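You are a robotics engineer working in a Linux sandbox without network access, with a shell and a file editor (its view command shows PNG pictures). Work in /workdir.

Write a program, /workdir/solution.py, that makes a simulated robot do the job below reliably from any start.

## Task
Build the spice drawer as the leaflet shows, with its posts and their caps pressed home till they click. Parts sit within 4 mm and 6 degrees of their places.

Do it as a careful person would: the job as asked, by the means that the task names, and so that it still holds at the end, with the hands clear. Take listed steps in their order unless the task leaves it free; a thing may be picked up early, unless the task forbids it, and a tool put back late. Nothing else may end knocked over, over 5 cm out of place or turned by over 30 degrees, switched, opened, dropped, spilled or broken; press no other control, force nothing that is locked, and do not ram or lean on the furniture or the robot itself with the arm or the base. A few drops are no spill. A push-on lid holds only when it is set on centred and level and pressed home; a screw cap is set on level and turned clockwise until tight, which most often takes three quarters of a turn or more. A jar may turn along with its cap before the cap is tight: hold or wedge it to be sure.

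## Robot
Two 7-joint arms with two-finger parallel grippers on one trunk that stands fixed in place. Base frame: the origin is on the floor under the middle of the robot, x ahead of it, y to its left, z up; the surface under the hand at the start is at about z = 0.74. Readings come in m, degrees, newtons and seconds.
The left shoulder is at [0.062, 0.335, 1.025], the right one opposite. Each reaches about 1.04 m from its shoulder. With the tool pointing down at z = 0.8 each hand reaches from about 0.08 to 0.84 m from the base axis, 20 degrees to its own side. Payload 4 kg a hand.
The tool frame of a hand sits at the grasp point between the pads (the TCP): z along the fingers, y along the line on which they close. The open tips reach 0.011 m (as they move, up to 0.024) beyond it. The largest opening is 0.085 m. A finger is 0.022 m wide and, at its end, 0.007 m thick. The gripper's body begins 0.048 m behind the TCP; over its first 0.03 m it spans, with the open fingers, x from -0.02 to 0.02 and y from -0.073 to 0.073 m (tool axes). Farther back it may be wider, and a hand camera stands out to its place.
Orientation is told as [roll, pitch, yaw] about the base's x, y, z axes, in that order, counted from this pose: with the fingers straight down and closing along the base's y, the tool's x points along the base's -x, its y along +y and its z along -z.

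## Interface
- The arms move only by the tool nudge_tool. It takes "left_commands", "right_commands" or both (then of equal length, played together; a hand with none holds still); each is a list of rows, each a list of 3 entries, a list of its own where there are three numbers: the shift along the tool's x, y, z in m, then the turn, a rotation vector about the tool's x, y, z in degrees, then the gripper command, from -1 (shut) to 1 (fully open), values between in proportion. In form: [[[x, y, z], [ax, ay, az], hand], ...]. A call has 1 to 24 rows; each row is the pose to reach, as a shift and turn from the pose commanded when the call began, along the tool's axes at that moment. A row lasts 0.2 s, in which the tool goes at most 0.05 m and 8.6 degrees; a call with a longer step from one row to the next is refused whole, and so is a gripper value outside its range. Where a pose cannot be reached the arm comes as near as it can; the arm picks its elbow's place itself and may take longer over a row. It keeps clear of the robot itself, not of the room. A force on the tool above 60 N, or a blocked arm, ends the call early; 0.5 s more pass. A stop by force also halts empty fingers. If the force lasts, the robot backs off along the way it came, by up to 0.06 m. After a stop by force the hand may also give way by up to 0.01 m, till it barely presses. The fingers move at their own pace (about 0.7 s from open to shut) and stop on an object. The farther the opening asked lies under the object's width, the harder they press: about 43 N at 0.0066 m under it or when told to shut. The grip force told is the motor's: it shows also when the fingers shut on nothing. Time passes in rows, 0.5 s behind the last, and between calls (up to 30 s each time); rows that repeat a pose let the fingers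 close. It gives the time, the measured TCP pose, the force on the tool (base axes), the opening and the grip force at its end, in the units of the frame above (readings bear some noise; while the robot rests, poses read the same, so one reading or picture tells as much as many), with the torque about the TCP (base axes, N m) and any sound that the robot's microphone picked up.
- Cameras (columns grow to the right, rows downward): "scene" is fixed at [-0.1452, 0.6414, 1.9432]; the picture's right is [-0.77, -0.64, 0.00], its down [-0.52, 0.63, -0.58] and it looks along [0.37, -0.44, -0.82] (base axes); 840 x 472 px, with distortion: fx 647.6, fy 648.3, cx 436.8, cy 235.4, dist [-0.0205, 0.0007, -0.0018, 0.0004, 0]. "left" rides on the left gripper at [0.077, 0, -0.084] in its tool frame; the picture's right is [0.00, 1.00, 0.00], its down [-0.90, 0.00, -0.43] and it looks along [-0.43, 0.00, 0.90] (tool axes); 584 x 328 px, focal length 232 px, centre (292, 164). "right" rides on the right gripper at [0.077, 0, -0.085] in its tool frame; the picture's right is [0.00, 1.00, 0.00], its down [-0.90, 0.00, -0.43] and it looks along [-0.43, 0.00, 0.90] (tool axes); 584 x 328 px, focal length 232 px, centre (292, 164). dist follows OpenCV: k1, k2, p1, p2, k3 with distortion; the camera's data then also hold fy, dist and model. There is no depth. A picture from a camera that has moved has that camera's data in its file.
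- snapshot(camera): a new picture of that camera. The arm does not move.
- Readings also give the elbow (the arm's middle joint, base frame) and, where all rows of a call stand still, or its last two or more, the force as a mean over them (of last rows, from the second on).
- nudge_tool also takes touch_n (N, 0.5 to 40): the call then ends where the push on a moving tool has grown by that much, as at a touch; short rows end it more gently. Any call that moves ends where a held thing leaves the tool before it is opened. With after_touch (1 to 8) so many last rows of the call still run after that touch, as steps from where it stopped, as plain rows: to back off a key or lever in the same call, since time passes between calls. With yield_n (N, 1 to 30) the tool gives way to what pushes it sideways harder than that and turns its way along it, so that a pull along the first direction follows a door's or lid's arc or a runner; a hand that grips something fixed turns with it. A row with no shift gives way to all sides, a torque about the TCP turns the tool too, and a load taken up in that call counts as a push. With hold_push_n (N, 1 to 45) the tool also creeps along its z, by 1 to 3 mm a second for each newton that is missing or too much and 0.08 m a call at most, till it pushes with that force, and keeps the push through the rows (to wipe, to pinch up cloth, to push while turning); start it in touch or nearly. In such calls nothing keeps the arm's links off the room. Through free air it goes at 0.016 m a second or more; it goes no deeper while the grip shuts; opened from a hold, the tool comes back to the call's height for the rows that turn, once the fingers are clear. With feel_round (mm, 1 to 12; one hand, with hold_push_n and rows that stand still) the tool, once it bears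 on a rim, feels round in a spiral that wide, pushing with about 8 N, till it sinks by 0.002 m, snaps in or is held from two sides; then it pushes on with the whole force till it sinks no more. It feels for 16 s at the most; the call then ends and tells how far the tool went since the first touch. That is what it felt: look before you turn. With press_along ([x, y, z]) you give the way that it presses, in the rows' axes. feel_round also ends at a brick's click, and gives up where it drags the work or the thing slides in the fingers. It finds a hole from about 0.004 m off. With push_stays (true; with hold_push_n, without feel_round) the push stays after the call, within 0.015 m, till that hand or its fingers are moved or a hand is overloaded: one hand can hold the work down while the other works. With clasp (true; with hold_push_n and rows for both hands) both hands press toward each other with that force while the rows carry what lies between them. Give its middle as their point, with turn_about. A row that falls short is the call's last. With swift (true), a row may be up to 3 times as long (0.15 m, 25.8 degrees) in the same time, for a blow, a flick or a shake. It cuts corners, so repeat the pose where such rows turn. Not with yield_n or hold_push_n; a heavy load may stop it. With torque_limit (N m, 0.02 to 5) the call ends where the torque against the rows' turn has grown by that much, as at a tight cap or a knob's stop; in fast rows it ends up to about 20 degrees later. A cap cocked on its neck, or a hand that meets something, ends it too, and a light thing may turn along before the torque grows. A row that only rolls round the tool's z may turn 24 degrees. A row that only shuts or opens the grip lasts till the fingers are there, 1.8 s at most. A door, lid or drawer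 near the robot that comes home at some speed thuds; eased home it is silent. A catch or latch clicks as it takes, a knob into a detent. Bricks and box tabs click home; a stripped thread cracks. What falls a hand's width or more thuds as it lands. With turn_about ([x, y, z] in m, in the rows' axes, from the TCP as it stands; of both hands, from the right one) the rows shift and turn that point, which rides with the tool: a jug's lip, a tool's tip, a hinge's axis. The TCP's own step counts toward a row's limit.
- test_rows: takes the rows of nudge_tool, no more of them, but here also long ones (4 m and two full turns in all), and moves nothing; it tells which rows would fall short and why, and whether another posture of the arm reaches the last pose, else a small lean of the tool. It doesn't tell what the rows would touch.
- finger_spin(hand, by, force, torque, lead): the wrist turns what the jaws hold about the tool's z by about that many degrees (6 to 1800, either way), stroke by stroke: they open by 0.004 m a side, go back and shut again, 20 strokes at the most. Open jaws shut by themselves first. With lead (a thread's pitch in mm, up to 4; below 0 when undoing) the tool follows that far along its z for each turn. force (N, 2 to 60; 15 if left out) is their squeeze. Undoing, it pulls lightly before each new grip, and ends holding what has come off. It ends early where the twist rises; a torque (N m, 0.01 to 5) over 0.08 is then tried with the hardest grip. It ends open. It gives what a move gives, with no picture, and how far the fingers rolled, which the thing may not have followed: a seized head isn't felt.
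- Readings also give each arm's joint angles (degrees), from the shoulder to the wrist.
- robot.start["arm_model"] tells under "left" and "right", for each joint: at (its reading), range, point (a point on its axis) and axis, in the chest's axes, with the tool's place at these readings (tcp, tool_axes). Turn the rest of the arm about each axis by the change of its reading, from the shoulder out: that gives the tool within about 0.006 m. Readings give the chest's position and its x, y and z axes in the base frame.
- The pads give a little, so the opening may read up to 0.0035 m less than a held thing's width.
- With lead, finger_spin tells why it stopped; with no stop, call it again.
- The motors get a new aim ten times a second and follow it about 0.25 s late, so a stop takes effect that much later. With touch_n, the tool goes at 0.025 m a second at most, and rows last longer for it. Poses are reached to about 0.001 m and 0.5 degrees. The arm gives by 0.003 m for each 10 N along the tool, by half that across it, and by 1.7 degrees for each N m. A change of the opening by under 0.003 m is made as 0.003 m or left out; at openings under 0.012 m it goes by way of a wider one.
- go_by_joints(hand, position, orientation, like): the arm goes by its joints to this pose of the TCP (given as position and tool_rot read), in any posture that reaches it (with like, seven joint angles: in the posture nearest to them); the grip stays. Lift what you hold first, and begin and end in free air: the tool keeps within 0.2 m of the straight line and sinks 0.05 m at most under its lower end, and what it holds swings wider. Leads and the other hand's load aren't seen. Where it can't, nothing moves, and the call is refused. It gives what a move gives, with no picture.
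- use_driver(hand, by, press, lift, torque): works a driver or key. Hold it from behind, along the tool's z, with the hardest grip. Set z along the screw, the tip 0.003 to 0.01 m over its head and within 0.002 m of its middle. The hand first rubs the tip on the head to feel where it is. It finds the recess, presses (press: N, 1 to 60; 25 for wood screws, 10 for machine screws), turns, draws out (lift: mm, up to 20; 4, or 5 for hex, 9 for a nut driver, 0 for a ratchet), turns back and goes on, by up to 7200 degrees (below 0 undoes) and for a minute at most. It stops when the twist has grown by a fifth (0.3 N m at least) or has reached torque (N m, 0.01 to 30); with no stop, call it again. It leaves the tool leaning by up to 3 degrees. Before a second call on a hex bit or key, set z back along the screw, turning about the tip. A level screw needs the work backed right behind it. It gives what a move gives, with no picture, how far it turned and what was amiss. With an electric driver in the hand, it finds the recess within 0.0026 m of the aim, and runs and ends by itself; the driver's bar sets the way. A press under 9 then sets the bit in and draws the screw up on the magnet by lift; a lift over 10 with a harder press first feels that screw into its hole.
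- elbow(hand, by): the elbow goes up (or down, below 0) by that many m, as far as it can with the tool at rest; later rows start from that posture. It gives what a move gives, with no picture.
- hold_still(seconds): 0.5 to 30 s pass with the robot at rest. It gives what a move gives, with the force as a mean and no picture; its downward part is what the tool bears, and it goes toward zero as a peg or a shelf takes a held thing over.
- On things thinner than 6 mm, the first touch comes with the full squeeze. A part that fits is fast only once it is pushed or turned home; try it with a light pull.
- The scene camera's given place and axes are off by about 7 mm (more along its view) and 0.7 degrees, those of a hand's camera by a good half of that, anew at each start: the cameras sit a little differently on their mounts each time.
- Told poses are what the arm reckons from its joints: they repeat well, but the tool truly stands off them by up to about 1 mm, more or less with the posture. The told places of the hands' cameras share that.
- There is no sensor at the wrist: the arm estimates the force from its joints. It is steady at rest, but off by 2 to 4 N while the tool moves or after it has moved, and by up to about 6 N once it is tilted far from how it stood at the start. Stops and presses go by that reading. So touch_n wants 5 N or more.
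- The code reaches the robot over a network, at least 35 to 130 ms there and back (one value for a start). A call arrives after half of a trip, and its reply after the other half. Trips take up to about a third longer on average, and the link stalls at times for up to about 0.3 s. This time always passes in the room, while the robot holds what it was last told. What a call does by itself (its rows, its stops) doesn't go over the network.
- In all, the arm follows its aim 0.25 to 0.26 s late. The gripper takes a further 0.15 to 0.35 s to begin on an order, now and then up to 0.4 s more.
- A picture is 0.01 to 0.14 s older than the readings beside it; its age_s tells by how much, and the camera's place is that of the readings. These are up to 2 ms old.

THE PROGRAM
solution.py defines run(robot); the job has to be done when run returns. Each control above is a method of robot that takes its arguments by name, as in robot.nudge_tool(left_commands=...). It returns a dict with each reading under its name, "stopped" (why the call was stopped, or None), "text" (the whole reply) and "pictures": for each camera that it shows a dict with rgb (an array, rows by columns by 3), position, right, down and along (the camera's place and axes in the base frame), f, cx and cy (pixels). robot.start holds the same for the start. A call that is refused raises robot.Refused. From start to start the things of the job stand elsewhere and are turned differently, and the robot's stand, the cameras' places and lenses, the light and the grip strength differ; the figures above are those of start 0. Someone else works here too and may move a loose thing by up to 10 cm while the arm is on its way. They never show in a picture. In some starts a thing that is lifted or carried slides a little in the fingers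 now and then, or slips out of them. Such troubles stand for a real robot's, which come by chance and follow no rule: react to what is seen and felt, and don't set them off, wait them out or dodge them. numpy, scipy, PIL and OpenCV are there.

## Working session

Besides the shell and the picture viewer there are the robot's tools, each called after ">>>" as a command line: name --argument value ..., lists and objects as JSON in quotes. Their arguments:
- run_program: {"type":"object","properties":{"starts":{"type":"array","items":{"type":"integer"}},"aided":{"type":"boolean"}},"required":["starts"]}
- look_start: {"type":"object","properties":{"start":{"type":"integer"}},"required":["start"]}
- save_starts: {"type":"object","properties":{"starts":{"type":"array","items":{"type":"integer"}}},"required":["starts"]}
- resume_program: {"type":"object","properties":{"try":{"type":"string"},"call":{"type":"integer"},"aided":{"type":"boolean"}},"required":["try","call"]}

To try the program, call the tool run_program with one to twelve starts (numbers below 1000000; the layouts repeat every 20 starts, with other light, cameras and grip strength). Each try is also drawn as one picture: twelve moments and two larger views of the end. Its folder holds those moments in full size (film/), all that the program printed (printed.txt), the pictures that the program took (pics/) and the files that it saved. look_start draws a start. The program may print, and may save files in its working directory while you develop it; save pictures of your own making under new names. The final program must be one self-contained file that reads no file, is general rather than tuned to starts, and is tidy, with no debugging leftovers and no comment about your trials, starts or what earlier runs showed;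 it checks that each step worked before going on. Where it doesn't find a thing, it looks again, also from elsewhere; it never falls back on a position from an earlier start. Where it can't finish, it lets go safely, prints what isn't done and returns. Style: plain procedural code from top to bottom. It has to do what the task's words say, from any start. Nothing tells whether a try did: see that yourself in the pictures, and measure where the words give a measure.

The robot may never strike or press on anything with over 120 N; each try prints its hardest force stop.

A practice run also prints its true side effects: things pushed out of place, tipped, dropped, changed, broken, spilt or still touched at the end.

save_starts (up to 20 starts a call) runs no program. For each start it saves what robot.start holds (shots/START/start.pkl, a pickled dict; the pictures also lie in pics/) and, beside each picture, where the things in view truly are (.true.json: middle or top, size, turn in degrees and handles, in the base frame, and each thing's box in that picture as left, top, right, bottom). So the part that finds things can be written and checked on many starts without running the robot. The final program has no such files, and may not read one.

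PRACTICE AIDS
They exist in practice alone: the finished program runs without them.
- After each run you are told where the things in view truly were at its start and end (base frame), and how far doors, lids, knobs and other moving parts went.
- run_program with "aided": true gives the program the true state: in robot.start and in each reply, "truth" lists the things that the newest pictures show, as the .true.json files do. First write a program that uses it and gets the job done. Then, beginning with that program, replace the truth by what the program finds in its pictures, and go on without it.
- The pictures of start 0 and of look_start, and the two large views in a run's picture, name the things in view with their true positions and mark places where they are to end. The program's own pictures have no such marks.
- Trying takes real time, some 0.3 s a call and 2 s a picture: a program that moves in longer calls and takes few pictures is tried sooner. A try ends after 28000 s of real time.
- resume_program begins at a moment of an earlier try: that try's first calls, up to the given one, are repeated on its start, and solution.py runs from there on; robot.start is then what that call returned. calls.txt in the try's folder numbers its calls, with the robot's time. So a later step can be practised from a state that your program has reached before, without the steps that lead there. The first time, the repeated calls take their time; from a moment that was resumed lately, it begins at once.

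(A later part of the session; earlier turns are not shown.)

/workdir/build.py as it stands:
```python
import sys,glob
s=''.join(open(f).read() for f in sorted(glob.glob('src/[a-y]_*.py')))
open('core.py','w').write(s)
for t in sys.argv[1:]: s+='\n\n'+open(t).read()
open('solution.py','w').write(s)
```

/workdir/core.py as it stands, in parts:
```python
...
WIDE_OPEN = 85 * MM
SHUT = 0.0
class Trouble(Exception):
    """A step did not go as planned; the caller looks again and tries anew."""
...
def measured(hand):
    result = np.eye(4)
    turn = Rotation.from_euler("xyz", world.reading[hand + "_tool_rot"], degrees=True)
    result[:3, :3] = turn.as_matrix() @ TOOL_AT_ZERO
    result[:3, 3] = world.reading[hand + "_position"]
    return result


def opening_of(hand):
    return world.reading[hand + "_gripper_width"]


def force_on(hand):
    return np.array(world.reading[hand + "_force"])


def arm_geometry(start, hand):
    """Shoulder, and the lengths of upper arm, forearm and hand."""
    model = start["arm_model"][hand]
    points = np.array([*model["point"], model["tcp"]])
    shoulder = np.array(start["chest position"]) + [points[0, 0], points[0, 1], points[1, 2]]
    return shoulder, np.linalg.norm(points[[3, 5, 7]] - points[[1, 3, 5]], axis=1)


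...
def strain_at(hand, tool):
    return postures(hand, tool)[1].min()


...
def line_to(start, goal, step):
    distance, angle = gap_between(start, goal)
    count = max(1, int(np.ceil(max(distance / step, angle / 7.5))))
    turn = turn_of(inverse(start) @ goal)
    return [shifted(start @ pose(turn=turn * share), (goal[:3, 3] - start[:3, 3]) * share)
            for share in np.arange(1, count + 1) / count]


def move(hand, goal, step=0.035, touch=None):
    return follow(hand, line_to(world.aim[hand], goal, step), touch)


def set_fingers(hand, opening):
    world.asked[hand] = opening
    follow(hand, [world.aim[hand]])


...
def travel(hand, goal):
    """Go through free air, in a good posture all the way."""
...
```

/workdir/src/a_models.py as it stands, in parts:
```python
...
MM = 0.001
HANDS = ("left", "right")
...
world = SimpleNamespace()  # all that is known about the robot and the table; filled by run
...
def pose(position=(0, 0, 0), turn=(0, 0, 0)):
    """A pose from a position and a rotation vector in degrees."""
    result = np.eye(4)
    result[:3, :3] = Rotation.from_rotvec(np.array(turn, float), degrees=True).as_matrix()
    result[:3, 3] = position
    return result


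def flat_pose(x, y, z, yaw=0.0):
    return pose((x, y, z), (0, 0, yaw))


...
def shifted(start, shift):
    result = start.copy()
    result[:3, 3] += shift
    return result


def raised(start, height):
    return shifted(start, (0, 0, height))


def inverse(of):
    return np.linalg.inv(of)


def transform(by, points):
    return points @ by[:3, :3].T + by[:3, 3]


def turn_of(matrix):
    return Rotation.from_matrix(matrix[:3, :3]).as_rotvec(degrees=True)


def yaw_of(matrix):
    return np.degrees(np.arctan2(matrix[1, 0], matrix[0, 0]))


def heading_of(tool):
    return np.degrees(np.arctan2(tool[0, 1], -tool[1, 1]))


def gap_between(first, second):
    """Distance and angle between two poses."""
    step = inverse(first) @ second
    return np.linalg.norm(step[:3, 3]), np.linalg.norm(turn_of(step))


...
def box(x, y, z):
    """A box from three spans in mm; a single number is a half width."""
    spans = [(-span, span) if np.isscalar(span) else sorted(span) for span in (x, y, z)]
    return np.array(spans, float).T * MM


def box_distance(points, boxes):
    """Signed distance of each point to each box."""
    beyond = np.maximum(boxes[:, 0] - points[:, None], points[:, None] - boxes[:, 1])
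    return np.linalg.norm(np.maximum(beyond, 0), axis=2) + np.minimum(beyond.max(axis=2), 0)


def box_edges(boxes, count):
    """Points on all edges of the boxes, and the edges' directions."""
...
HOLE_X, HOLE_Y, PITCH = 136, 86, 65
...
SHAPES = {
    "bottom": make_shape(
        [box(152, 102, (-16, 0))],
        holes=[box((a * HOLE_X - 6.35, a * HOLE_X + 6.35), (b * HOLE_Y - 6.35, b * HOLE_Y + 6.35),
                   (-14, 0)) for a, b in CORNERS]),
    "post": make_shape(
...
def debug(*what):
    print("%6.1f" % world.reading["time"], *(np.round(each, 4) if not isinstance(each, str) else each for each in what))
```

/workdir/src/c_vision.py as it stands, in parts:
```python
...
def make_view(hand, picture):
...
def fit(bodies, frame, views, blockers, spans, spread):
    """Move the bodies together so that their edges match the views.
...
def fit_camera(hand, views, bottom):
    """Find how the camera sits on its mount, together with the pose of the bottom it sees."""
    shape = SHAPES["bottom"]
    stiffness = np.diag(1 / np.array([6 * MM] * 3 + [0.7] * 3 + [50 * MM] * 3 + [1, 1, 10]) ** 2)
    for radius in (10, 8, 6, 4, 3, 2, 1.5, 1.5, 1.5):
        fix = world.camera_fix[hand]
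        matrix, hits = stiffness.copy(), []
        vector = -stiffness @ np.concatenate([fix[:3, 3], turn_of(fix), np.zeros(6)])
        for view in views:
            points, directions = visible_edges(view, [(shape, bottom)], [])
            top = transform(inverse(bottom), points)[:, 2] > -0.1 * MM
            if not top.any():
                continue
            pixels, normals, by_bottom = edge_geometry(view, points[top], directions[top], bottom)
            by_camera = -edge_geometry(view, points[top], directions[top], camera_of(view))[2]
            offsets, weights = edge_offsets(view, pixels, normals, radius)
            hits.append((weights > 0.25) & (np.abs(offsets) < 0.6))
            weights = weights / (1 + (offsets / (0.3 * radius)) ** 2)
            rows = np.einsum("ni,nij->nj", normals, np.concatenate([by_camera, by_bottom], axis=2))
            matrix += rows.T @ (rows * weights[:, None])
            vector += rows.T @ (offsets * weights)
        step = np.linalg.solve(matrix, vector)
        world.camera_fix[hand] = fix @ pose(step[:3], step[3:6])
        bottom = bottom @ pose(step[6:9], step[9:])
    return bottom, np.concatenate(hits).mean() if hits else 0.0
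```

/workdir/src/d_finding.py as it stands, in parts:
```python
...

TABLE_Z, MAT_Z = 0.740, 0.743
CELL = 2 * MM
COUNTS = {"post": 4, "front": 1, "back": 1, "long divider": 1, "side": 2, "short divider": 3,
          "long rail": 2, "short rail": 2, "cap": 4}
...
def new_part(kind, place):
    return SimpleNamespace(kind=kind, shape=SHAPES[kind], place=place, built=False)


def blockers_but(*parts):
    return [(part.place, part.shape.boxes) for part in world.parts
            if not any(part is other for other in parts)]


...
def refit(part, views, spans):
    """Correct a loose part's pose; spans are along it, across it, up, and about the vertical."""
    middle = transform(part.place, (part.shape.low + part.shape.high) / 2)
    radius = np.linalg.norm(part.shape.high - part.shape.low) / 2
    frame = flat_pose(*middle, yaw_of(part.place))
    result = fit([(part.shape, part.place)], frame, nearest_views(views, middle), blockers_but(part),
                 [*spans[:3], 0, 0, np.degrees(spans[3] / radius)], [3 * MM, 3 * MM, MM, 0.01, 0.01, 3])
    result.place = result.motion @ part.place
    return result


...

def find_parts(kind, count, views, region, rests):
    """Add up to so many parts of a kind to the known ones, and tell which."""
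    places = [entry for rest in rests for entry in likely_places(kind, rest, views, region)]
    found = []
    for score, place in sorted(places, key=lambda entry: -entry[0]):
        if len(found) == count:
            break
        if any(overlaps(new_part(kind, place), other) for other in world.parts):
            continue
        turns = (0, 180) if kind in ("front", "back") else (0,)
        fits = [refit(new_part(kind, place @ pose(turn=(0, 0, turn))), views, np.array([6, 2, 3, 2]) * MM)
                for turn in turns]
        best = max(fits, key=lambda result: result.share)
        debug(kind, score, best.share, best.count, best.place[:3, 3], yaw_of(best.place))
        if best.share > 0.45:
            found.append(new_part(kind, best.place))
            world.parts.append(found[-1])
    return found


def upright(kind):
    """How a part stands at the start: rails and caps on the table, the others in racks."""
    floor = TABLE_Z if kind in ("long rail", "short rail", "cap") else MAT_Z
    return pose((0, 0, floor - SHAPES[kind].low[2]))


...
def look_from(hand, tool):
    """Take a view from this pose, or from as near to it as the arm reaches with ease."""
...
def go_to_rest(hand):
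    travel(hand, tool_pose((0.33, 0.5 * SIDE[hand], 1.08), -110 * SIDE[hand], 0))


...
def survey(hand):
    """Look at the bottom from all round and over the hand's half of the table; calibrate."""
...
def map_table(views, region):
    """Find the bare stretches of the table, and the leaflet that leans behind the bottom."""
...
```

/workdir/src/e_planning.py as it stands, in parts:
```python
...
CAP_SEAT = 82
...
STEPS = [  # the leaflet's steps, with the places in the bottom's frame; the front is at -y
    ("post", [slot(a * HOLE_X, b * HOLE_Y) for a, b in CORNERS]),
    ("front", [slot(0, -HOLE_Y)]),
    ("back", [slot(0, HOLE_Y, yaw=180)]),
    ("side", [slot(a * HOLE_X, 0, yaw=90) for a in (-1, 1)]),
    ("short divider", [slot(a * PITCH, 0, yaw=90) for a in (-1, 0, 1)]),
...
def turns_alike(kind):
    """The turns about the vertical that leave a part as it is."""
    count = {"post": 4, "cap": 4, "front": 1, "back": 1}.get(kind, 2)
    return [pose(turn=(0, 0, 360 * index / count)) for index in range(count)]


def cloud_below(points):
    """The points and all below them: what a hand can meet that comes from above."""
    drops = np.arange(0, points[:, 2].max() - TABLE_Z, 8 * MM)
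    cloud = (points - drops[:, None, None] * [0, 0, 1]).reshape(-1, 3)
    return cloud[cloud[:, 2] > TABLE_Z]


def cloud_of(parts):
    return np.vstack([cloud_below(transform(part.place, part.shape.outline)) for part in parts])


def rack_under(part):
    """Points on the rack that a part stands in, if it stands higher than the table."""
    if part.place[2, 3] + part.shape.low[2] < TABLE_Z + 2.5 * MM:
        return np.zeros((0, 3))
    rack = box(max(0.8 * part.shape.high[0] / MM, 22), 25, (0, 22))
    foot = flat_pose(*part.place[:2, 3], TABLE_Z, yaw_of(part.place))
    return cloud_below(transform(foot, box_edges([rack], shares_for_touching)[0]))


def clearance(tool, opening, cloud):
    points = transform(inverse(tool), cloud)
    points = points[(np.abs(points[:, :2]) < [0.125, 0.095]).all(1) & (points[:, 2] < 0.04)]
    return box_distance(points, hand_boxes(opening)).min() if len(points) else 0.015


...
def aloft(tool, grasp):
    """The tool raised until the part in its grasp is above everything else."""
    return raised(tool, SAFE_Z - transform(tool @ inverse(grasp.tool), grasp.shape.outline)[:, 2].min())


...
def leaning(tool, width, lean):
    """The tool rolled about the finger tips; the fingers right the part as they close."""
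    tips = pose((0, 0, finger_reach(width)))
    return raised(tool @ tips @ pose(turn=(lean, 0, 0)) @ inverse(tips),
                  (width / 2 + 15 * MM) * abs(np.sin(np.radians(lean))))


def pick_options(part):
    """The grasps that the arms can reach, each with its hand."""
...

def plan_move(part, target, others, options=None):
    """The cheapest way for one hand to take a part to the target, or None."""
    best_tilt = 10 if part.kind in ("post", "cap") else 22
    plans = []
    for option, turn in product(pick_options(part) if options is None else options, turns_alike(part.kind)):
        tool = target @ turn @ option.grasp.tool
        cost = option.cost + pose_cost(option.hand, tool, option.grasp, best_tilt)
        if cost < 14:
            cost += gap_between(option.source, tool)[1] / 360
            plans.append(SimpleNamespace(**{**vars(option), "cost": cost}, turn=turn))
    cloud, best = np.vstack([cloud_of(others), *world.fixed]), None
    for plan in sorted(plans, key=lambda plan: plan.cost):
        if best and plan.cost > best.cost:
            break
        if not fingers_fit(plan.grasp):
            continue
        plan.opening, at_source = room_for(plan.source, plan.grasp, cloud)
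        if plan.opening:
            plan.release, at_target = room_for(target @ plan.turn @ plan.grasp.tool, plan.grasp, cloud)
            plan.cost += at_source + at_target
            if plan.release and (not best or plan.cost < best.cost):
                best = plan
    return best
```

```bash
cd /workdir && python3 - <<'EOF'
p='/workdir/src/e_planning.py'; s=open(p).read()
a=s.index("def rack_under"); b=s.index("def clearance")
s=s[:a]+'''def rack_under(part):
    """Points on the rack that holds a post or panel."""
    half = part.shape.high[0] / MM
    rack = [box(21, 21, (0, 22))] if part.kind == "post" else [
        box(half - 20, 20, (0, 4)), *(box((a * (half - 46), a * (half - 30)), 20, (0, 24)) for a in (-1, 1))]
    foot = flat_pose(*part.place[:2, 3], TABLE_Z, yaw_of(part.place))
    return cloud_below(transform(foot, box_edges(rack, shares_for_touching)[0]))


'''+s[b:]
s=s.replace('''def cloud_of(parts):
    return np.vstack([cloud_below(transform(part.place, part.shape.outline)) for part in parts])
''','''def obstacles(parts):
    clouds = [cloud_below(transform(part.place, part.shape.outline)) for part in parts]
    return np.vstack([np.zeros((0, 3)), *clouds, *world.fixed])
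''')
s=s.replace("def plan_move(part, target, others, options=None):","def plan_move(part, target, cloud, options=None):")
s=s.replace("    cloud, best = np.vstack([cloud_of(others), *world.fixed]), None\n","    best = None\n")
s+='''

def loose(kind=None):
    return [part for part in world.parts if not part.built and kind in (None, part.kind)]


def all_but(part):
    return [other for other in world.parts if other is not part]


def best_plan(part, targets, cloud):
    options = pick_options(part)
    plans = [plan for target in targets if (plan := plan_move(part, target, cloud, options))]
    return min(plans, key=lambda plan: plan.cost, default=None)


def cost_later(part):
    """What it will cost to build a part in, once the steps before it are done."""
    order = [kind for kind, _ in STEPS]
    step = order.index(part.kind)
    others = [new_part(kind, world.site @ place) for kind, places in STEPS[:step] for place in places]
    others += [other for other in loose() if order.index(other.kind) >= step and other is not part]
    bottom = new_part("bottom", world.site)
    own = transform(inverse(world.site) @ part.place, part.shape.outline)
    if box_distance(own, bottom.shape.hull).min() < 8 * MM:
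        return np.inf
    targets = [world.site @ place for place in STEPS[step][1]]
    plan = best_plan(part, targets, obstacles([bottom, *others]))
    return plan.cost if plan else np.inf


def room_under(shape, place):
    """How far the part would be from all that is not bare table."""
    cells = np.int32((transform(place, shape.outline[::5])[:, :2] - world.region[0]) / CELL)
    cells = np.clip(cells, 0, np.array(world.room.shape[::-1]) - 1)
    return world.room[cells[:, 1], cells[:, 0]].min()


def plan_parking(part, targets):
    """A spot on the table that the part can be taken to, and easily on to a target from."""
    cloud = obstacles(all_but(part))
    drawer = [new_part(kind, world.site @ place) for kind, places in STEPS[:1] + STEPS[6:8] for place in places]
    later = np.vstack([cloud, obstacles(drawer)])
    spots = np.argwhere(world.room[::20, ::20] > 0.02)[:, ::-1] * 20 * CELL + world.region[0]
    effort = np.linalg.norm(spots - part.place[:2, 3], axis=1) + np.linalg.norm(
        np.abs(spots) - [0.48, 0.3], axis=1)
    options, best, tried = pick_options(part), None, 0
    for spot, yaw in product(spots[effort.argsort()], range(0, 360 // len(turns_alike(part.kind)), 45)):
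        place = flat_pose(*spot, TABLE_Z - part.shape.low[2], yaw)
        near = transform(inverse(place), later[np.linalg.norm(later[:, :2] - spot, axis=1) < 0.2])
        if room_under(part.shape, place) < 12 * MM or (
                len(near) and box_distance(near, part.shape.hull).min() < 30 * MM):
            continue
        first = plan_move(part, place, cloud, options)
        second = first and best_plan(new_part(part.kind, place), targets, later)
        if second and (not best or first.cost + second.cost < best[0]):
            best = first.cost + second.cost, place, first
        tried += 1
        if tried > 300 or best and best[0] < min(option.cost for option in options) + 1 + tried / 10:
            break
    return best and best[1:]


def choose_site():
    """Where the drawer has to be for all walls to be in reach: as near as can be to where it is."""
    bottom = world.parts[0]
    walls = [(part, pick_options(part), places) for kind, places in STEPS[1:4] for part in loose(kind)[:1]]
    cloud = obstacles([part for part in loose() if part.shape.high[2] > 0.03])
    sites = []
    for pull, turn in sorted(product((0, 15, 30, 44), (0, -5, 5, -10, 10)),
                             key=lambda move: move[0] + 5 * abs(move[1])):
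        site = shifted(bottom.place, (-pull * MM, 0, 0)) @ pose(turn=(0, 0, turn))
        if sites and box_distance(transform(inverse(site), cloud), bottom.shape.hull).min() < 8 * MM:
            continue
        plans = [plan_move(part, site @ place, cloud[:0], options)
                 for part, options, places in walls for place in places]
        costs = [plan.cost if plan else 20 for plan in plans]
        sites.append((sum(costs), site))
        if max(costs, default=0) < 2.5:
            return site
    return min(sites, key=lambda entry: entry[0])[1]
'''
open(p,'w').write(s)
p='/workdir/src/c_vision.py'; s=open(p).read()
s=s.replace("[50 * MM] * 3 + [1, 1, 10]) ** 2)","[0.05, 0.05, 1e-6, 1e-3, 1e-3, 10]) ** 2)")
open(p,'w').write(s)
p='/workdir/src/d_finding.py'; s=open(p).read()
s=s.replace("TABLE_Z, MAT_Z = 0.740, 0.743","TABLE_Z, MAT_Z, RACK_Z = 0.740, 0.743, 0.744")
s=s.replace("[3 * MM, 3 * MM, MM, 0.01, 0.01, 3])","[3 * MM, 3 * MM, MM if spans[2] else 1e-5, 0.01, 0.01, 3])")
s=s.replace('''            found.append(new_part(kind, best.place))
''','''            low = transform(best.place, SHAPES[kind].outline)[:, 2].min()
            floor = min(floors, key=lambda height: abs(height - low))
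            found.append(new_part(kind, raised(best.place, floor - low)))
''')
s=s.replace("def find_parts(kind, count, views, region, rests):","def find_parts(kind, count, views, region, rests, floors):")
open(p,'w').write(s)
EOF
cat > src/f_handling.py <<'EOF'


# ---------------------------------------------------------------- handling

ENTRY = {  # how far above its seat a part meets what guides it, in mm
    "post": 12, "front": 92, "back": 92, "side": 92, "short divider": 66, "long divider": 66,
    "long rail": 26, "short rail": 26, "cap": 92 - CAP_SEAT}
NUDGES = [(0, 0), (0, 0), (1.5, 0), (-1.5, 0), (0, 1.5), (0, -1.5), (2.5, 2), (-2.5, -2), (2.5, -2), (-2.5, 2)]


def use_hand(hand):
    if world.busy not in (None, hand):
        go_to_rest(world.busy)
    world.busy = hand


def steer(hand, goal, step=0.035, touch=None):
    """Move so that the measured pose gets to the goal, allowing for how it lags the aim now."""
    lag = world.aim[hand] @ inverse(measured(hand))
    corrected = lag @ goal
    corrected[2, 3] = goal[2, 3]
    return move(hand, corrected, step, touch)


def rise(hand, height):
    """Straight up, until the TCP is at this height."""
    if height > world.aim[hand][2, 3]:
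        move(hand, raised(world.aim[hand], height - world.aim[hand][2, 3]), 0.02)


def beside(hand, tool):
    """A pose from which the camera sees the side of what is under the tool."""
    choices = [shifted(tool, side * 0.08 * tool[:3, 1] + [0, 0, 0.02]) for side in (-1, 1)]
    return min(choices, key=lambda choice: min(strain_at(hand, choice), 20) + 5 * choice[0, 3])


def confirm(part, views):
    result = refit(part, views, np.array([8, 5, 0, 4]) * MM)
    debug("  confirm", part.kind, result.share, result.count, (result.place[:3, 3] - part.place[:3, 3]) * 1e3)
    if result.share < 0.4:
        raise Trouble(f"the {part.kind} is not where it was")
    part.place = result.place


def refit_drawer(views, near):
    built = [part for part in world.parts if part.built]
    result = fit([(part.shape, part.place) for part in built], near, views, blockers_but(*built),
                 [5 * MM, 5 * MM, 0, 0, 0, 1.5], [3 * MM, 3 * MM, 1e-5, 1e-3, 1e-3, 1])
    debug("  drawer", result.share, result.count, (result.motion @ near - near)[:3, 3] * 1e3, yaw_of(result.motion))
    if result.share < 0.35:
        raise Trouble("the drawer is not where it was")
    for part in built:
        part.place = result.motion @ part.place


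def check_grip(hand, grasp):
    if not grasp.width - 3.5 * MM < opening_of(hand) < grasp.width + 2 * MM:
        raise Trouble("the fingers do not hold the part")


def pick(part, plan):
    hand, grasp = plan.hand, plan.grasp
    use_hand(hand)
    set_fingers(hand, plan.opening)
    above = aloft(plan.source, grasp)
    views = [look_from(hand, beside(hand, above))]
    confirm(part, views)
    travel(hand, above)
    confirm(part, views + [take_view(hand)])
    source = leaning(part.place @ grasp.tool, grasp.width, plan.lean)
    move(hand, raised(source, above[2, 3] - source[2, 3]))
    if not move(hand, raised(source, 12 * MM), 0.005, touch=9):
        raise Trouble(f"something is in the way of the {part.kind}")
    if not steer(hand, source, 0.003, touch=7):
        move(hand, raised(world.aim[hand], 2.5 * MM + measured(hand)[2, 3] - world.aim[hand][2, 3]))
    set_fingers(hand, SHUT)
    check_grip(hand, grasp)
    miss = inverse(source) @ measured(hand)
    grasp.tool = grasp.tool @ pose(miss[:3, 3] * [1, 0, 1], turn_of(miss) * [0, 1, 0])
    debug("  gripped", opening_of(hand) * 1e3, miss[:3, 3] * 1e3, turn_of(miss), force_on(hand))
    world.held = part, plan, part.place
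    look_at_hold(part, plan)
    rise(hand, above[2, 3])
    check_grip(hand, grasp)


def look_at_hold(part, plan):
    """See how the part sits in the fingers."""
    check_grip(plan.hand, plan.grasp)
    view = take_view(plan.hand)
    part.place = view.tool @ inverse(plan.grasp.tool)
    pads = view.tool @ pose((0, 0, 10 * MM))
    pitch = min(1, 0.05 / part.shape.high.max())
    result = fit([(part.shape, part.place)], pads, [view], [], [2 * MM, MM, 2 * MM, 0, 2 * pitch, 0],
                 [MM, 0.7 * MM, MM, 0.3, pitch, 0.3])
    step = inverse(pads) @ result.motion @ pads
    debug("  hold", result.share, result.count, step[:3, 3] * 1e3, turn_of(step), "doubt", result.doubt[:3] * 1e3, result.doubt[3:])
    part.place = result.motion @ part.place
    plan.grasp.tool = inverse(part.place) @ view.tool
    note("hold", part)
    return view


def lower(hand, seat, entry):
    """Lower the tool to its seat by feel. Tells how far above it the tool has stopped."""
    left = entry
    if steer(hand, raised(seat, entry + 3 * MM), 0.003, touch=7):
        goal = world.aim[hand] @ inverse(measured(hand)) @ seat
        goal[2, 3] = seat[2, 3] - 4 * MM
        move(hand, raised(goal, 4 * MM + entry + 2 * MM))
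        for _ in range(2):
            move(hand, goal, 0.003, touch=6)
            left = measured(hand)[2, 3] - seat[2, 3]
            debug("  lowered", left * 1e3, (measured(hand) - seat)[:2, 3] * 1e3, force_on(hand), world.reading[hand + "_moment"])
            if left < 4 * MM:
                break
    return left


def press(hand):
    """Push straight down, harder and harder, until it clicks."""
    spot = measured(hand)[:3, 3]
    for _ in range(24):
        if world.clicked or force_on(hand)[2] > 50:
            break
        drift = (measured(hand)[:3, 3] - spot) * [1, 1, 0]
        move(hand, shifted(world.aim[hand], -0.7 * drift - [0, 0, 2.5 * MM]))
        debug("  press", (measured(hand)[:3, 3] - spot) * 1e3, force_on(hand), world.clicked)
    move(hand, measured(hand))
    return world.clicked


def let_go(plan):
    hand = plan.hand
    set_fingers(hand, plan.release)
    world.held = None
    rise(hand, aloft(world.aim[hand], plan.grasp)[2, 3])


def insert(part, plan, place):
    """Carry the part to its place in the drawer, and set it in."""
    hand, entry = plan.hand, ENTRY[part.kind] * MM
    bottom, place = world.parts[0], place @ plan.turn
    travel(hand, aloft(bottom.place @ place @ plan.grasp.tool, plan.grasp))
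    refit_drawer([look_at_hold(part, plan)], bottom.place @ place)
    world.clicked = False
    for nudge in NUDGES:
        if not move(hand, raised(bottom.place @ place @ plan.grasp.tool, entry + 10 * MM), 0.005, touch=9):
            raise Trouble(f"something is in the way of the {part.kind}")
        refit_drawer([look_at_hold(part, plan)], bottom.place @ place)
        seat = bottom.place @ place @ pose((*np.array(nudge) * MM, 0)) @ plan.grasp.tool
        left = lower(hand, seat, entry)
        check_grip(hand, plan.grasp)
        if left < max(0.55 * entry, 0) and (part.kind not in ("post", "cap") or press(hand)):
            break
        rise(hand, seat[2, 3] + entry + 10 * MM)
    else:
        raise Trouble(f"the {part.kind} does not go in")
    debug("  seated", (measured(hand) - seat)[:3, 3] * 1e3)
    let_go(plan)
    part.place = bottom.place @ place
    view = look_from(hand, beside(hand, world.aim[hand]))
    refit_drawer([view], part.place)
    result = refit(part, [view], np.array([4, 1, 3, 1]) * MM)
    miss = inverse(bottom.place @ place) @ result.place
    debug("  placed", part.kind, result.share, result.count, miss[:3, 3] * 1e3, turn_of(miss))
    if result.share < 0.3 or np.linalg.norm(miss[:3, 3]) > 4 * MM:
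        raise Trouble(f"the {part.kind} does not sit in its place")
    if part.kind not in ("post", "cap"):
        part.place = bottom.place @ place @ pose((miss[0, 3], 0, 0))
    part.built = True
    note("placed", part)


def set_down(part, plan, place):
    hand, place = plan.hand, place @ plan.turn
    travel(hand, aloft(place @ plan.grasp.tool, plan.grasp))
    look_at_hold(part, plan)
    seat = place @ plan.grasp.tool
    move(hand, raised(seat, world.aim[hand][2, 3] - seat[2, 3]))
    if not move(hand, raised(seat, 8 * MM), 0.005, touch=9):
        raise Trouble("the table is not clear there")
    move(hand, raised(seat, -2 * MM), 0.002, touch=5)
    move(hand, raised(world.aim[hand], measured(hand)[2, 3] - world.aim[hand][2, 3]))
    let_go(plan)
    part.place = place


def park(part, targets):
    found = plan_parking(part, targets)
    if not found:
        raise Trouble(f"the {part.kind} cannot be reached")
    place, plan = found
    debug("park", part.kind, plan.hand, plan.cost, part.place[:2, 3], place[:2, 3], yaw_of(place))
    pick(part, plan)
    set_down(part, plan, place)


def pull_drawer():
    """Draw the bottom to its site by one of its posts."""
    bottom = world.parts[0]
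    posts = [part for part in world.parts if part.built and part.kind == "post"]
    motion = world.site @ inverse(bottom.place)
    plans = [(plan, post) for post in posts
             if (plan := plan_move(post, motion @ post.place, obstacles(all_but(post))))]
    plan, post = min(plans, key=lambda entry: entry[0].cost + 5 * entry[1].place[0, 3])
    hand = plan.hand
    use_hand(hand)
    set_fingers(hand, plan.opening)
    refit_drawer([look_from(hand, aloft(plan.source, plan.grasp))], post.place)
    source = post.place @ plan.grasp.tool
    if not move(hand, source, 0.005, touch=9):
        raise Trouble("something is in the way of the post")
    set_fingers(hand, SHUT)
    start = measured(hand)
    for step in line_to(world.aim[hand], world.site @ inverse(bottom.place) @ source, 0.008):
        move(hand, step, 0.002)
        debug("  pull", (measured(hand) - start)[:3, 3] * 1e3, turn_of(measured(hand) @ inverse(start)), force_on(hand), world.reading[hand + "_moment"])
        if np.linalg.norm(force_on(hand)) > 30:
            break
    move(hand, measured(hand))
    motion = measured(hand) @ inverse(start)
    moved = motion @ post.place
    motion = flat_pose(*moved[:2, 3], post.place[2, 3], yaw_of(moved)) @ inverse(post.place)
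    for part in [bottom, *posts]:
        part.place = motion @ part.place
    let_go(plan)
    refit_drawer([take_view(hand)], post.place)
    world.site = bottom.place
EOF
cat > src/g_main.py <<'EOF'


# ---------------------------------------------------------------- the job


def take_stock():
    """Find the bottom, all parts, and what else is on the table."""
    go_to_rest("left")
    views = []
    for hand in HANDS[::-1]:
        place, seen = survey(hand)
        views += seen
    if place[0, 1] < 0:
        place = place @ pose(turn=(0, 0, 180))
    world.parts.append(new_part("bottom", place))
    world.parts[0].built = True
    region = place[:2, 3] + [[-0.32, -0.72], [0.4, 0.72]]
    for kind, count in COUNTS.items():
        floors = [TABLE_Z] if kind in ("long rail", "short rail", "cap") else [TABLE_Z, RACK_Z]
        for part in find_parts(kind, count, views, region, [upright(kind)], floors):
            if part.place[2, 3] + part.shape.low[2] > MAT_Z:
                world.fixed.append(rack_under(part))
    map_table(views, region)


def clear_site(kinds):
    """Park the parts that the growing drawer would be in the way of."""
    for part in loose():
        distance = box_distance(transform(inverse(world.site) @ part.place, part.shape.outline),
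                                SHAPES["bottom"].hull).min()
        if part.kind in kinds and distance < 0.1 and cost_later(part) > 3.5:
            park(part, [world.site @ place for place in dict(STEPS)[part.kind]])


def fitted_place(kind, place):
    """The dividers follow the ribs, wherever the front and the back have come to sit."""
    if "divider" not in kind:
        return place
    into = inverse(world.parts[0].place)
    front, back = ((into @ part.place)[0, 3] for part in world.parts if part.kind in ("front", "back"))
    turn = -np.degrees((back - front) / (2 * HOLE_Y * MM)) * (kind == "short divider")
    return shifted(place, ((front + back) / 2, 0, 0)) @ pose(turn=(0, 0, turn))


def build_in(kind, place):
    place = fitted_place(kind, place)
    target = world.parts[0].place @ place
    plans = [(plan, part) for part in loose(kind)
             if (plan := plan_move(part, target, obstacles(all_but(part))))]
    if not plans:
        park(loose(kind)[0], [target])
        return build_in(kind, place)
    plan, part = min(plans, key=lambda entry: entry[0].cost + 0.3 * (entry[0].hand != world.busy))
    debug("BUILD", kind, plan.hand, plan.cost, part.place[:2, 3], "to", target[:2, 3], "heading", heading_of(plan.source),
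          "tilt", np.degrees(np.arctan2(plan.source[2, 0], -plan.source[2, 2])), plan.grasp.tool[:3, 3] * 1e3, plan.opening, plan.release)
    pick(part, plan)
    insert(part, plan, place)


def start_up(robot):
    vars(world).update(robot=robot, reading=robot.start, clicked=False, parts=[], fixed=[], busy=None, held=None)
    world.aim = {hand: measured(hand) for hand in HANDS}
    world.asked = {hand: WIDE_OPEN for hand in HANDS}
    world.arms = {hand: arm_geometry(robot.start, hand) for hand in HANDS}
    world.camera_fix = {hand: np.eye(4) for hand in HANDS}
    world.white = {hand: np.float32([175, 158, 140]) for hand in HANDS}


def job():
    take_stock()
    world.site = choose_site()
    debug("site", (world.site - world.parts[0].place)[:3, 3], yaw_of(world.site))
    clear_site(list(COUNTS)[1:])
    for kind, places in STEPS:
        if kind == "front" and gap_between(world.site, world.parts[0].place)[0] > 0.01:
            pull_drawer()
        for place in sorted(places, key=lambda place: -(world.site @ place)[0, 3]):
            build_in(kind, place)
    go_to_rest(world.busy)
EOF
cat > dbg.py <<'EOF'
import pickle, traceback
LOG=[]
def note(tag,part):
    LOG.append(dict(tag=tag,kind=part.kind,place=part.place.copy(),time=world.reading['time'],n=len(PICS),truth=TRUTH[-1] if TRUTH else None))
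PICS=[];TRUTH=[]
def take_view(h):
    r=world.robot.snapshot(camera=h); pic=r['pictures'][h]
    if r.get('truth'): TRUTH.append(r['truth'])
    PICS.append(dict(hand=h,tag='',pic={**pic,'rgb':cv2.imencode('.png',np.uint8(pic['rgb']))[1]},read={k:v for k,v in world.reading.items() if k!='pictures'},truth=r.get('truth'),
       parts=[(p.kind,p.place.copy(),p.built) for p in world.parts],held=world.held and (world.held[0].kind,world.held[1].hand,world.held[1].grasp.tool.copy())))
    return make_view(h,pic)
def run(robot):
    np.set_printoptions(suppress=True,precision=2,linewidth=200)
    import sys
    out=sys.stdout; sys.stdout=open('debug.txt','w'); msg='DONE'
    start_up(robot)
    try: job()
    except Exception as e:
        traceback.print_exc(file=sys.stdout); msg='FAILED '+repr(e)
    sys.stdout.close(); sys.stdout=out
    print(msg,sum(p.built for p in world.parts))
    pickle.dump(dict(log=PICS,notes=LOG,fix=world.camera_fix,white=world.white,start={k:v for k,v in robot.start.items() if k!='pictures'}),open('log.pkl','wb'))
EOF
python3 - <<'EOF'
p='/workdir/src/a_models.py'; s=open(p).read()
s=s.replace('''*(np.round(each, 4) if not isinstance(each, str) else each for each in what))''','''*(each if isinstance(each, (str, bool)) else np.round(each, 3) for each in what))''')
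open(p,'w').write(s)
EOF
python3 build.py dbg.py && python3 -c "import core"
```

```text
(no output)
```

>>> run_program --starts '[60,61,62]' --aided true

```text
start 60: the program ran to its end; ended at 795 s after 468 calls; force stops 0; side effects: none; picture: runs/011_start60/film.png
truly, at the start (base frame, m): drawer bottom middle [0.485, 0.0, 0.751], turned -90.0 degrees; drawer front middle [0.465, 0.218, 0.777], turned 0.0 degrees; drawer back middle [0.465, 0.278, 0.777], turned -180.0 degrees; drawer side middle [0.545, -0.215, 0.777], turned 0.0 degrees; long rail middle [0.43, 0.392, 0.747], turned 0.0 degrees; short rail middle [0.323, 0.017, 0.747], turned -99.0 degrees; drawer side middle [0.545, -0.26, 0.777], turned 0.0 degrees; long rail middle [0.444, 0.482, 0.747], turned 179.0 degrees; short rail middle [0.315, -0.273, 0.747], turned 82.0 degrees; short divider middle [0.545, -0.305, 0.773], turned 0.0 degrees; short divider middle [0.545, -0.35, 0.773], turned 0.0 degrees; short divider middle [0.545, -0.395, 0.773], turned 0.0 degrees; long divider middle [0.465, 0.33, 0.773], turned 0.0 degrees; corner post middle [0.405, -0.22, 0.796], turned -90.0 degrees; corner post middle [0.405, -0.28, 0.796], turned -90.0 degrees; corner post middle [0.405, -0.34, 0.796], turned -90.0 degrees
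truly, at the end (base frame, m): drawer bottom middle [0.485, 0.0, 0.751], turned -90.0 degrees; drawer front middle [0.391, 0.0, 0.792], turned -90.0 degrees; drawer back middle [0.569, 0.001, 0.792], turned 90.0 degrees; drawer side middle [0.485, -0.135, 0.792], turned 0.0 degrees; long rail middle [0.43, 0.392, 0.747], turned 0.0 degrees; short rail middle [0.323, 0.017, 0.747], turned -99.0 degrees; drawer side middle [0.486, 0.137, 0.792], turned 0.0 degrees; long rail middle [0.444, 0.482, 0.747], turned 179.0 degrees; short rail middle [0.315, -0.273, 0.747], turned 82.0 degrees; short divider middle [0.485, 0.001, 0.788], turned 0.0 degrees; short divider middle [0.486, -0.065, 0.788], turned 0.0 degrees; short divider middle [0.485, 0.066, 0.788], turned 0.0 degrees; long divider middle [0.485, 0.005, 0.83], turned -90.0 degrees; corner post middle [0.399, -0.136, 0.799], turned -90.0 degrees; corner post middle [0.399, 0.136, 0.799], turned -90.0 degrees; corner post middle [0.571, 0.136, 0.799], turned -90.0 degrees
FAILED Trouble('the long divider does not sit in its place') 12

start 61: the program ran to its end; ended at 215 s after 102 calls; force stops 0; side effects: none; picture: runs/011_start61/film.png
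truly, at the start (base frame, m): drawer bottom middle [0.553, 0.04, 0.751], turned -115.0 degrees; drawer front middle [0.474, 0.557, 0.773], turned -172.0 degrees; drawer back middle [0.515, 0.328, 0.777], turned -180.0 degrees; drawer side middle [0.595, -0.165, 0.777], turned 0.0 degrees; long rail middle [0.649, 0.434, 0.747], turned -174.0 degrees; short rail middle [0.341, 0.153, 0.747], turned -95.0 degrees; drawer side middle [0.595, -0.21, 0.777], turned 0.0 degrees; long rail middle [0.541, 0.484, 0.747], turned -3.0 degrees; short rail middle [0.372, -0.081, 0.747], turned -89.0 degrees; short divider middle [0.595, -0.255, 0.773], turned 0.0 degrees; short divider middle [0.595, -0.3, 0.773], turned 0.0 degrees; short divider middle [0.595, -0.345, 0.773], turned 0.0 degrees; long divider middle [0.515, 0.38, 0.773], turned 0.0 degrees; corner post middle [0.455, -0.17, 0.796], turned -90.0 degrees; corner post middle [0.455, -0.23, 0.796], turned -90.0 degrees; corner post middle [0.455, -0.29, 0.796], turned -90.0 degrees
truly, at the end (base frame, m): drawer bottom middle [0.553, 0.04, 0.751], turned -115.0 degrees; drawer front middle [0.474, 0.557, 0.773], turned -172.0 degrees; drawer back middle [0.515, 0.328, 0.777], turned -180.0 degrees; drawer side middle [0.595, -0.165, 0.777], turned 0.0 degrees; long rail middle [0.649, 0.434, 0.747], turned -174.0 degrees; short rail middle [0.341, 0.153, 0.747], turned -95.0 degrees; drawer side middle [0.595, -0.21, 0.777], turned 0.0 degrees; long rail middle [0.541, 0.484, 0.747], turned -3.0 degrees; short rail middle [0.372, -0.081, 0.747], turned -89.0 degrees; short divider middle [0.595, -0.255, 0.773], turned 0.0 degrees; short divider middle [0.595, -0.3, 0.773], turned 0.0 degrees; short divider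 middle [0.595, -0.345, 0.773], turned 0.0 degrees; long divider middle [0.515, 0.38, 0.773], turned 0.0 degrees; corner post middle [0.455, -0.17, 0.796], turned -90.0 degrees; corner post middle [0.455, -0.229, 0.796], turned -90.0 degrees; corner post middle [0.455, -0.29, 0.796], turned -90.0 degrees
FAILED Trouble('the fingers do not hold the part') 1

start 62: the program ran to its end; ended at 673 s after 442 calls; force stops 0; side effects: sd cross2 is still touched; picture: runs/011_start62/film.png
truly, at the start (base frame, m): drawer bottom middle [0.585, -0.046, 0.751], turned -86.0 degrees; drawer front middle [0.565, 0.168, 0.777], turned 0.0 degrees; drawer back middle [0.565, 0.228, 0.777], turned -180.0 degrees; drawer side middle [0.645, -0.265, 0.777], turned 0.0 degrees; long rail middle [0.633, 0.327, 0.747], turned -6.0 degrees; short rail middle [0.408, 0.08, 0.747], turned -92.0 degrees; drawer side middle [0.645, -0.31, 0.777], turned 0.0 degrees; long rail middle [0.619, 0.498, 0.747], turned -23.0 degrees; short rail middle [0.393, -0.188, 0.747], turned -102.0 degrees; short divider middle [0.645, -0.355, 0.773], turned 0.0 degrees; short divider middle [0.645, -0.4, 0.773], turned 0.0 degrees; short divider middle [0.645, -0.445, 0.773], turned 0.0 degrees; long divider middle [0.565, 0.28, 0.773], turned 0.0 degrees; corner post middle [0.505, -0.27, 0.796], turned -90.0 degrees; corner post middle [0.505, -0.33, 0.796], turned -90.0 degrees; corner post middle [0.505, -0.39, 0.796], turned -90.0 degrees
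truly, at the end (base frame, m): drawer bottom middle [0.585, -0.046, 0.751], turned -86.0 degrees; drawer front middle [0.491, -0.053, 0.792], turned -86.0 degrees; drawer back middle [0.668, -0.04, 0.792], turned 94.0 degrees; drawer side middle [0.577, 0.09, 0.792], turned 4.0 degrees; long rail middle [0.633, 0.327, 0.747], turned -6.0 degrees; short rail middle [0.408, 0.08, 0.747], turned -92.0 degrees; drawer side middle [0.595, -0.181, 0.792], turned 4.0 degrees; long rail middle [0.619, 0.498, 0.747], turned -23.0 degrees; short rail middle [0.393, -0.188, 0.747], turned -102.0 degrees; short divider middle [0.645, -0.355, 0.773], turned 0.0 degrees; short divider middle [0.645, -0.4, 0.773], turned 0.0 degrees; short divider middle [0.59, -0.108, 0.868], turned 4.0 degrees; long divider middle [0.565, 0.28, 0.773], turned 0.0 degrees; corner post middle [0.68, -0.176, 0.799], turned -86.0 degrees; corner post middle [0.508, -0.188, 0.799], turned -85.0 degrees; corner post middle [0.662, 0.095, 0.799], turned -176.0 degrees
FAILED Trouble('the short divider does not go in') 9
```

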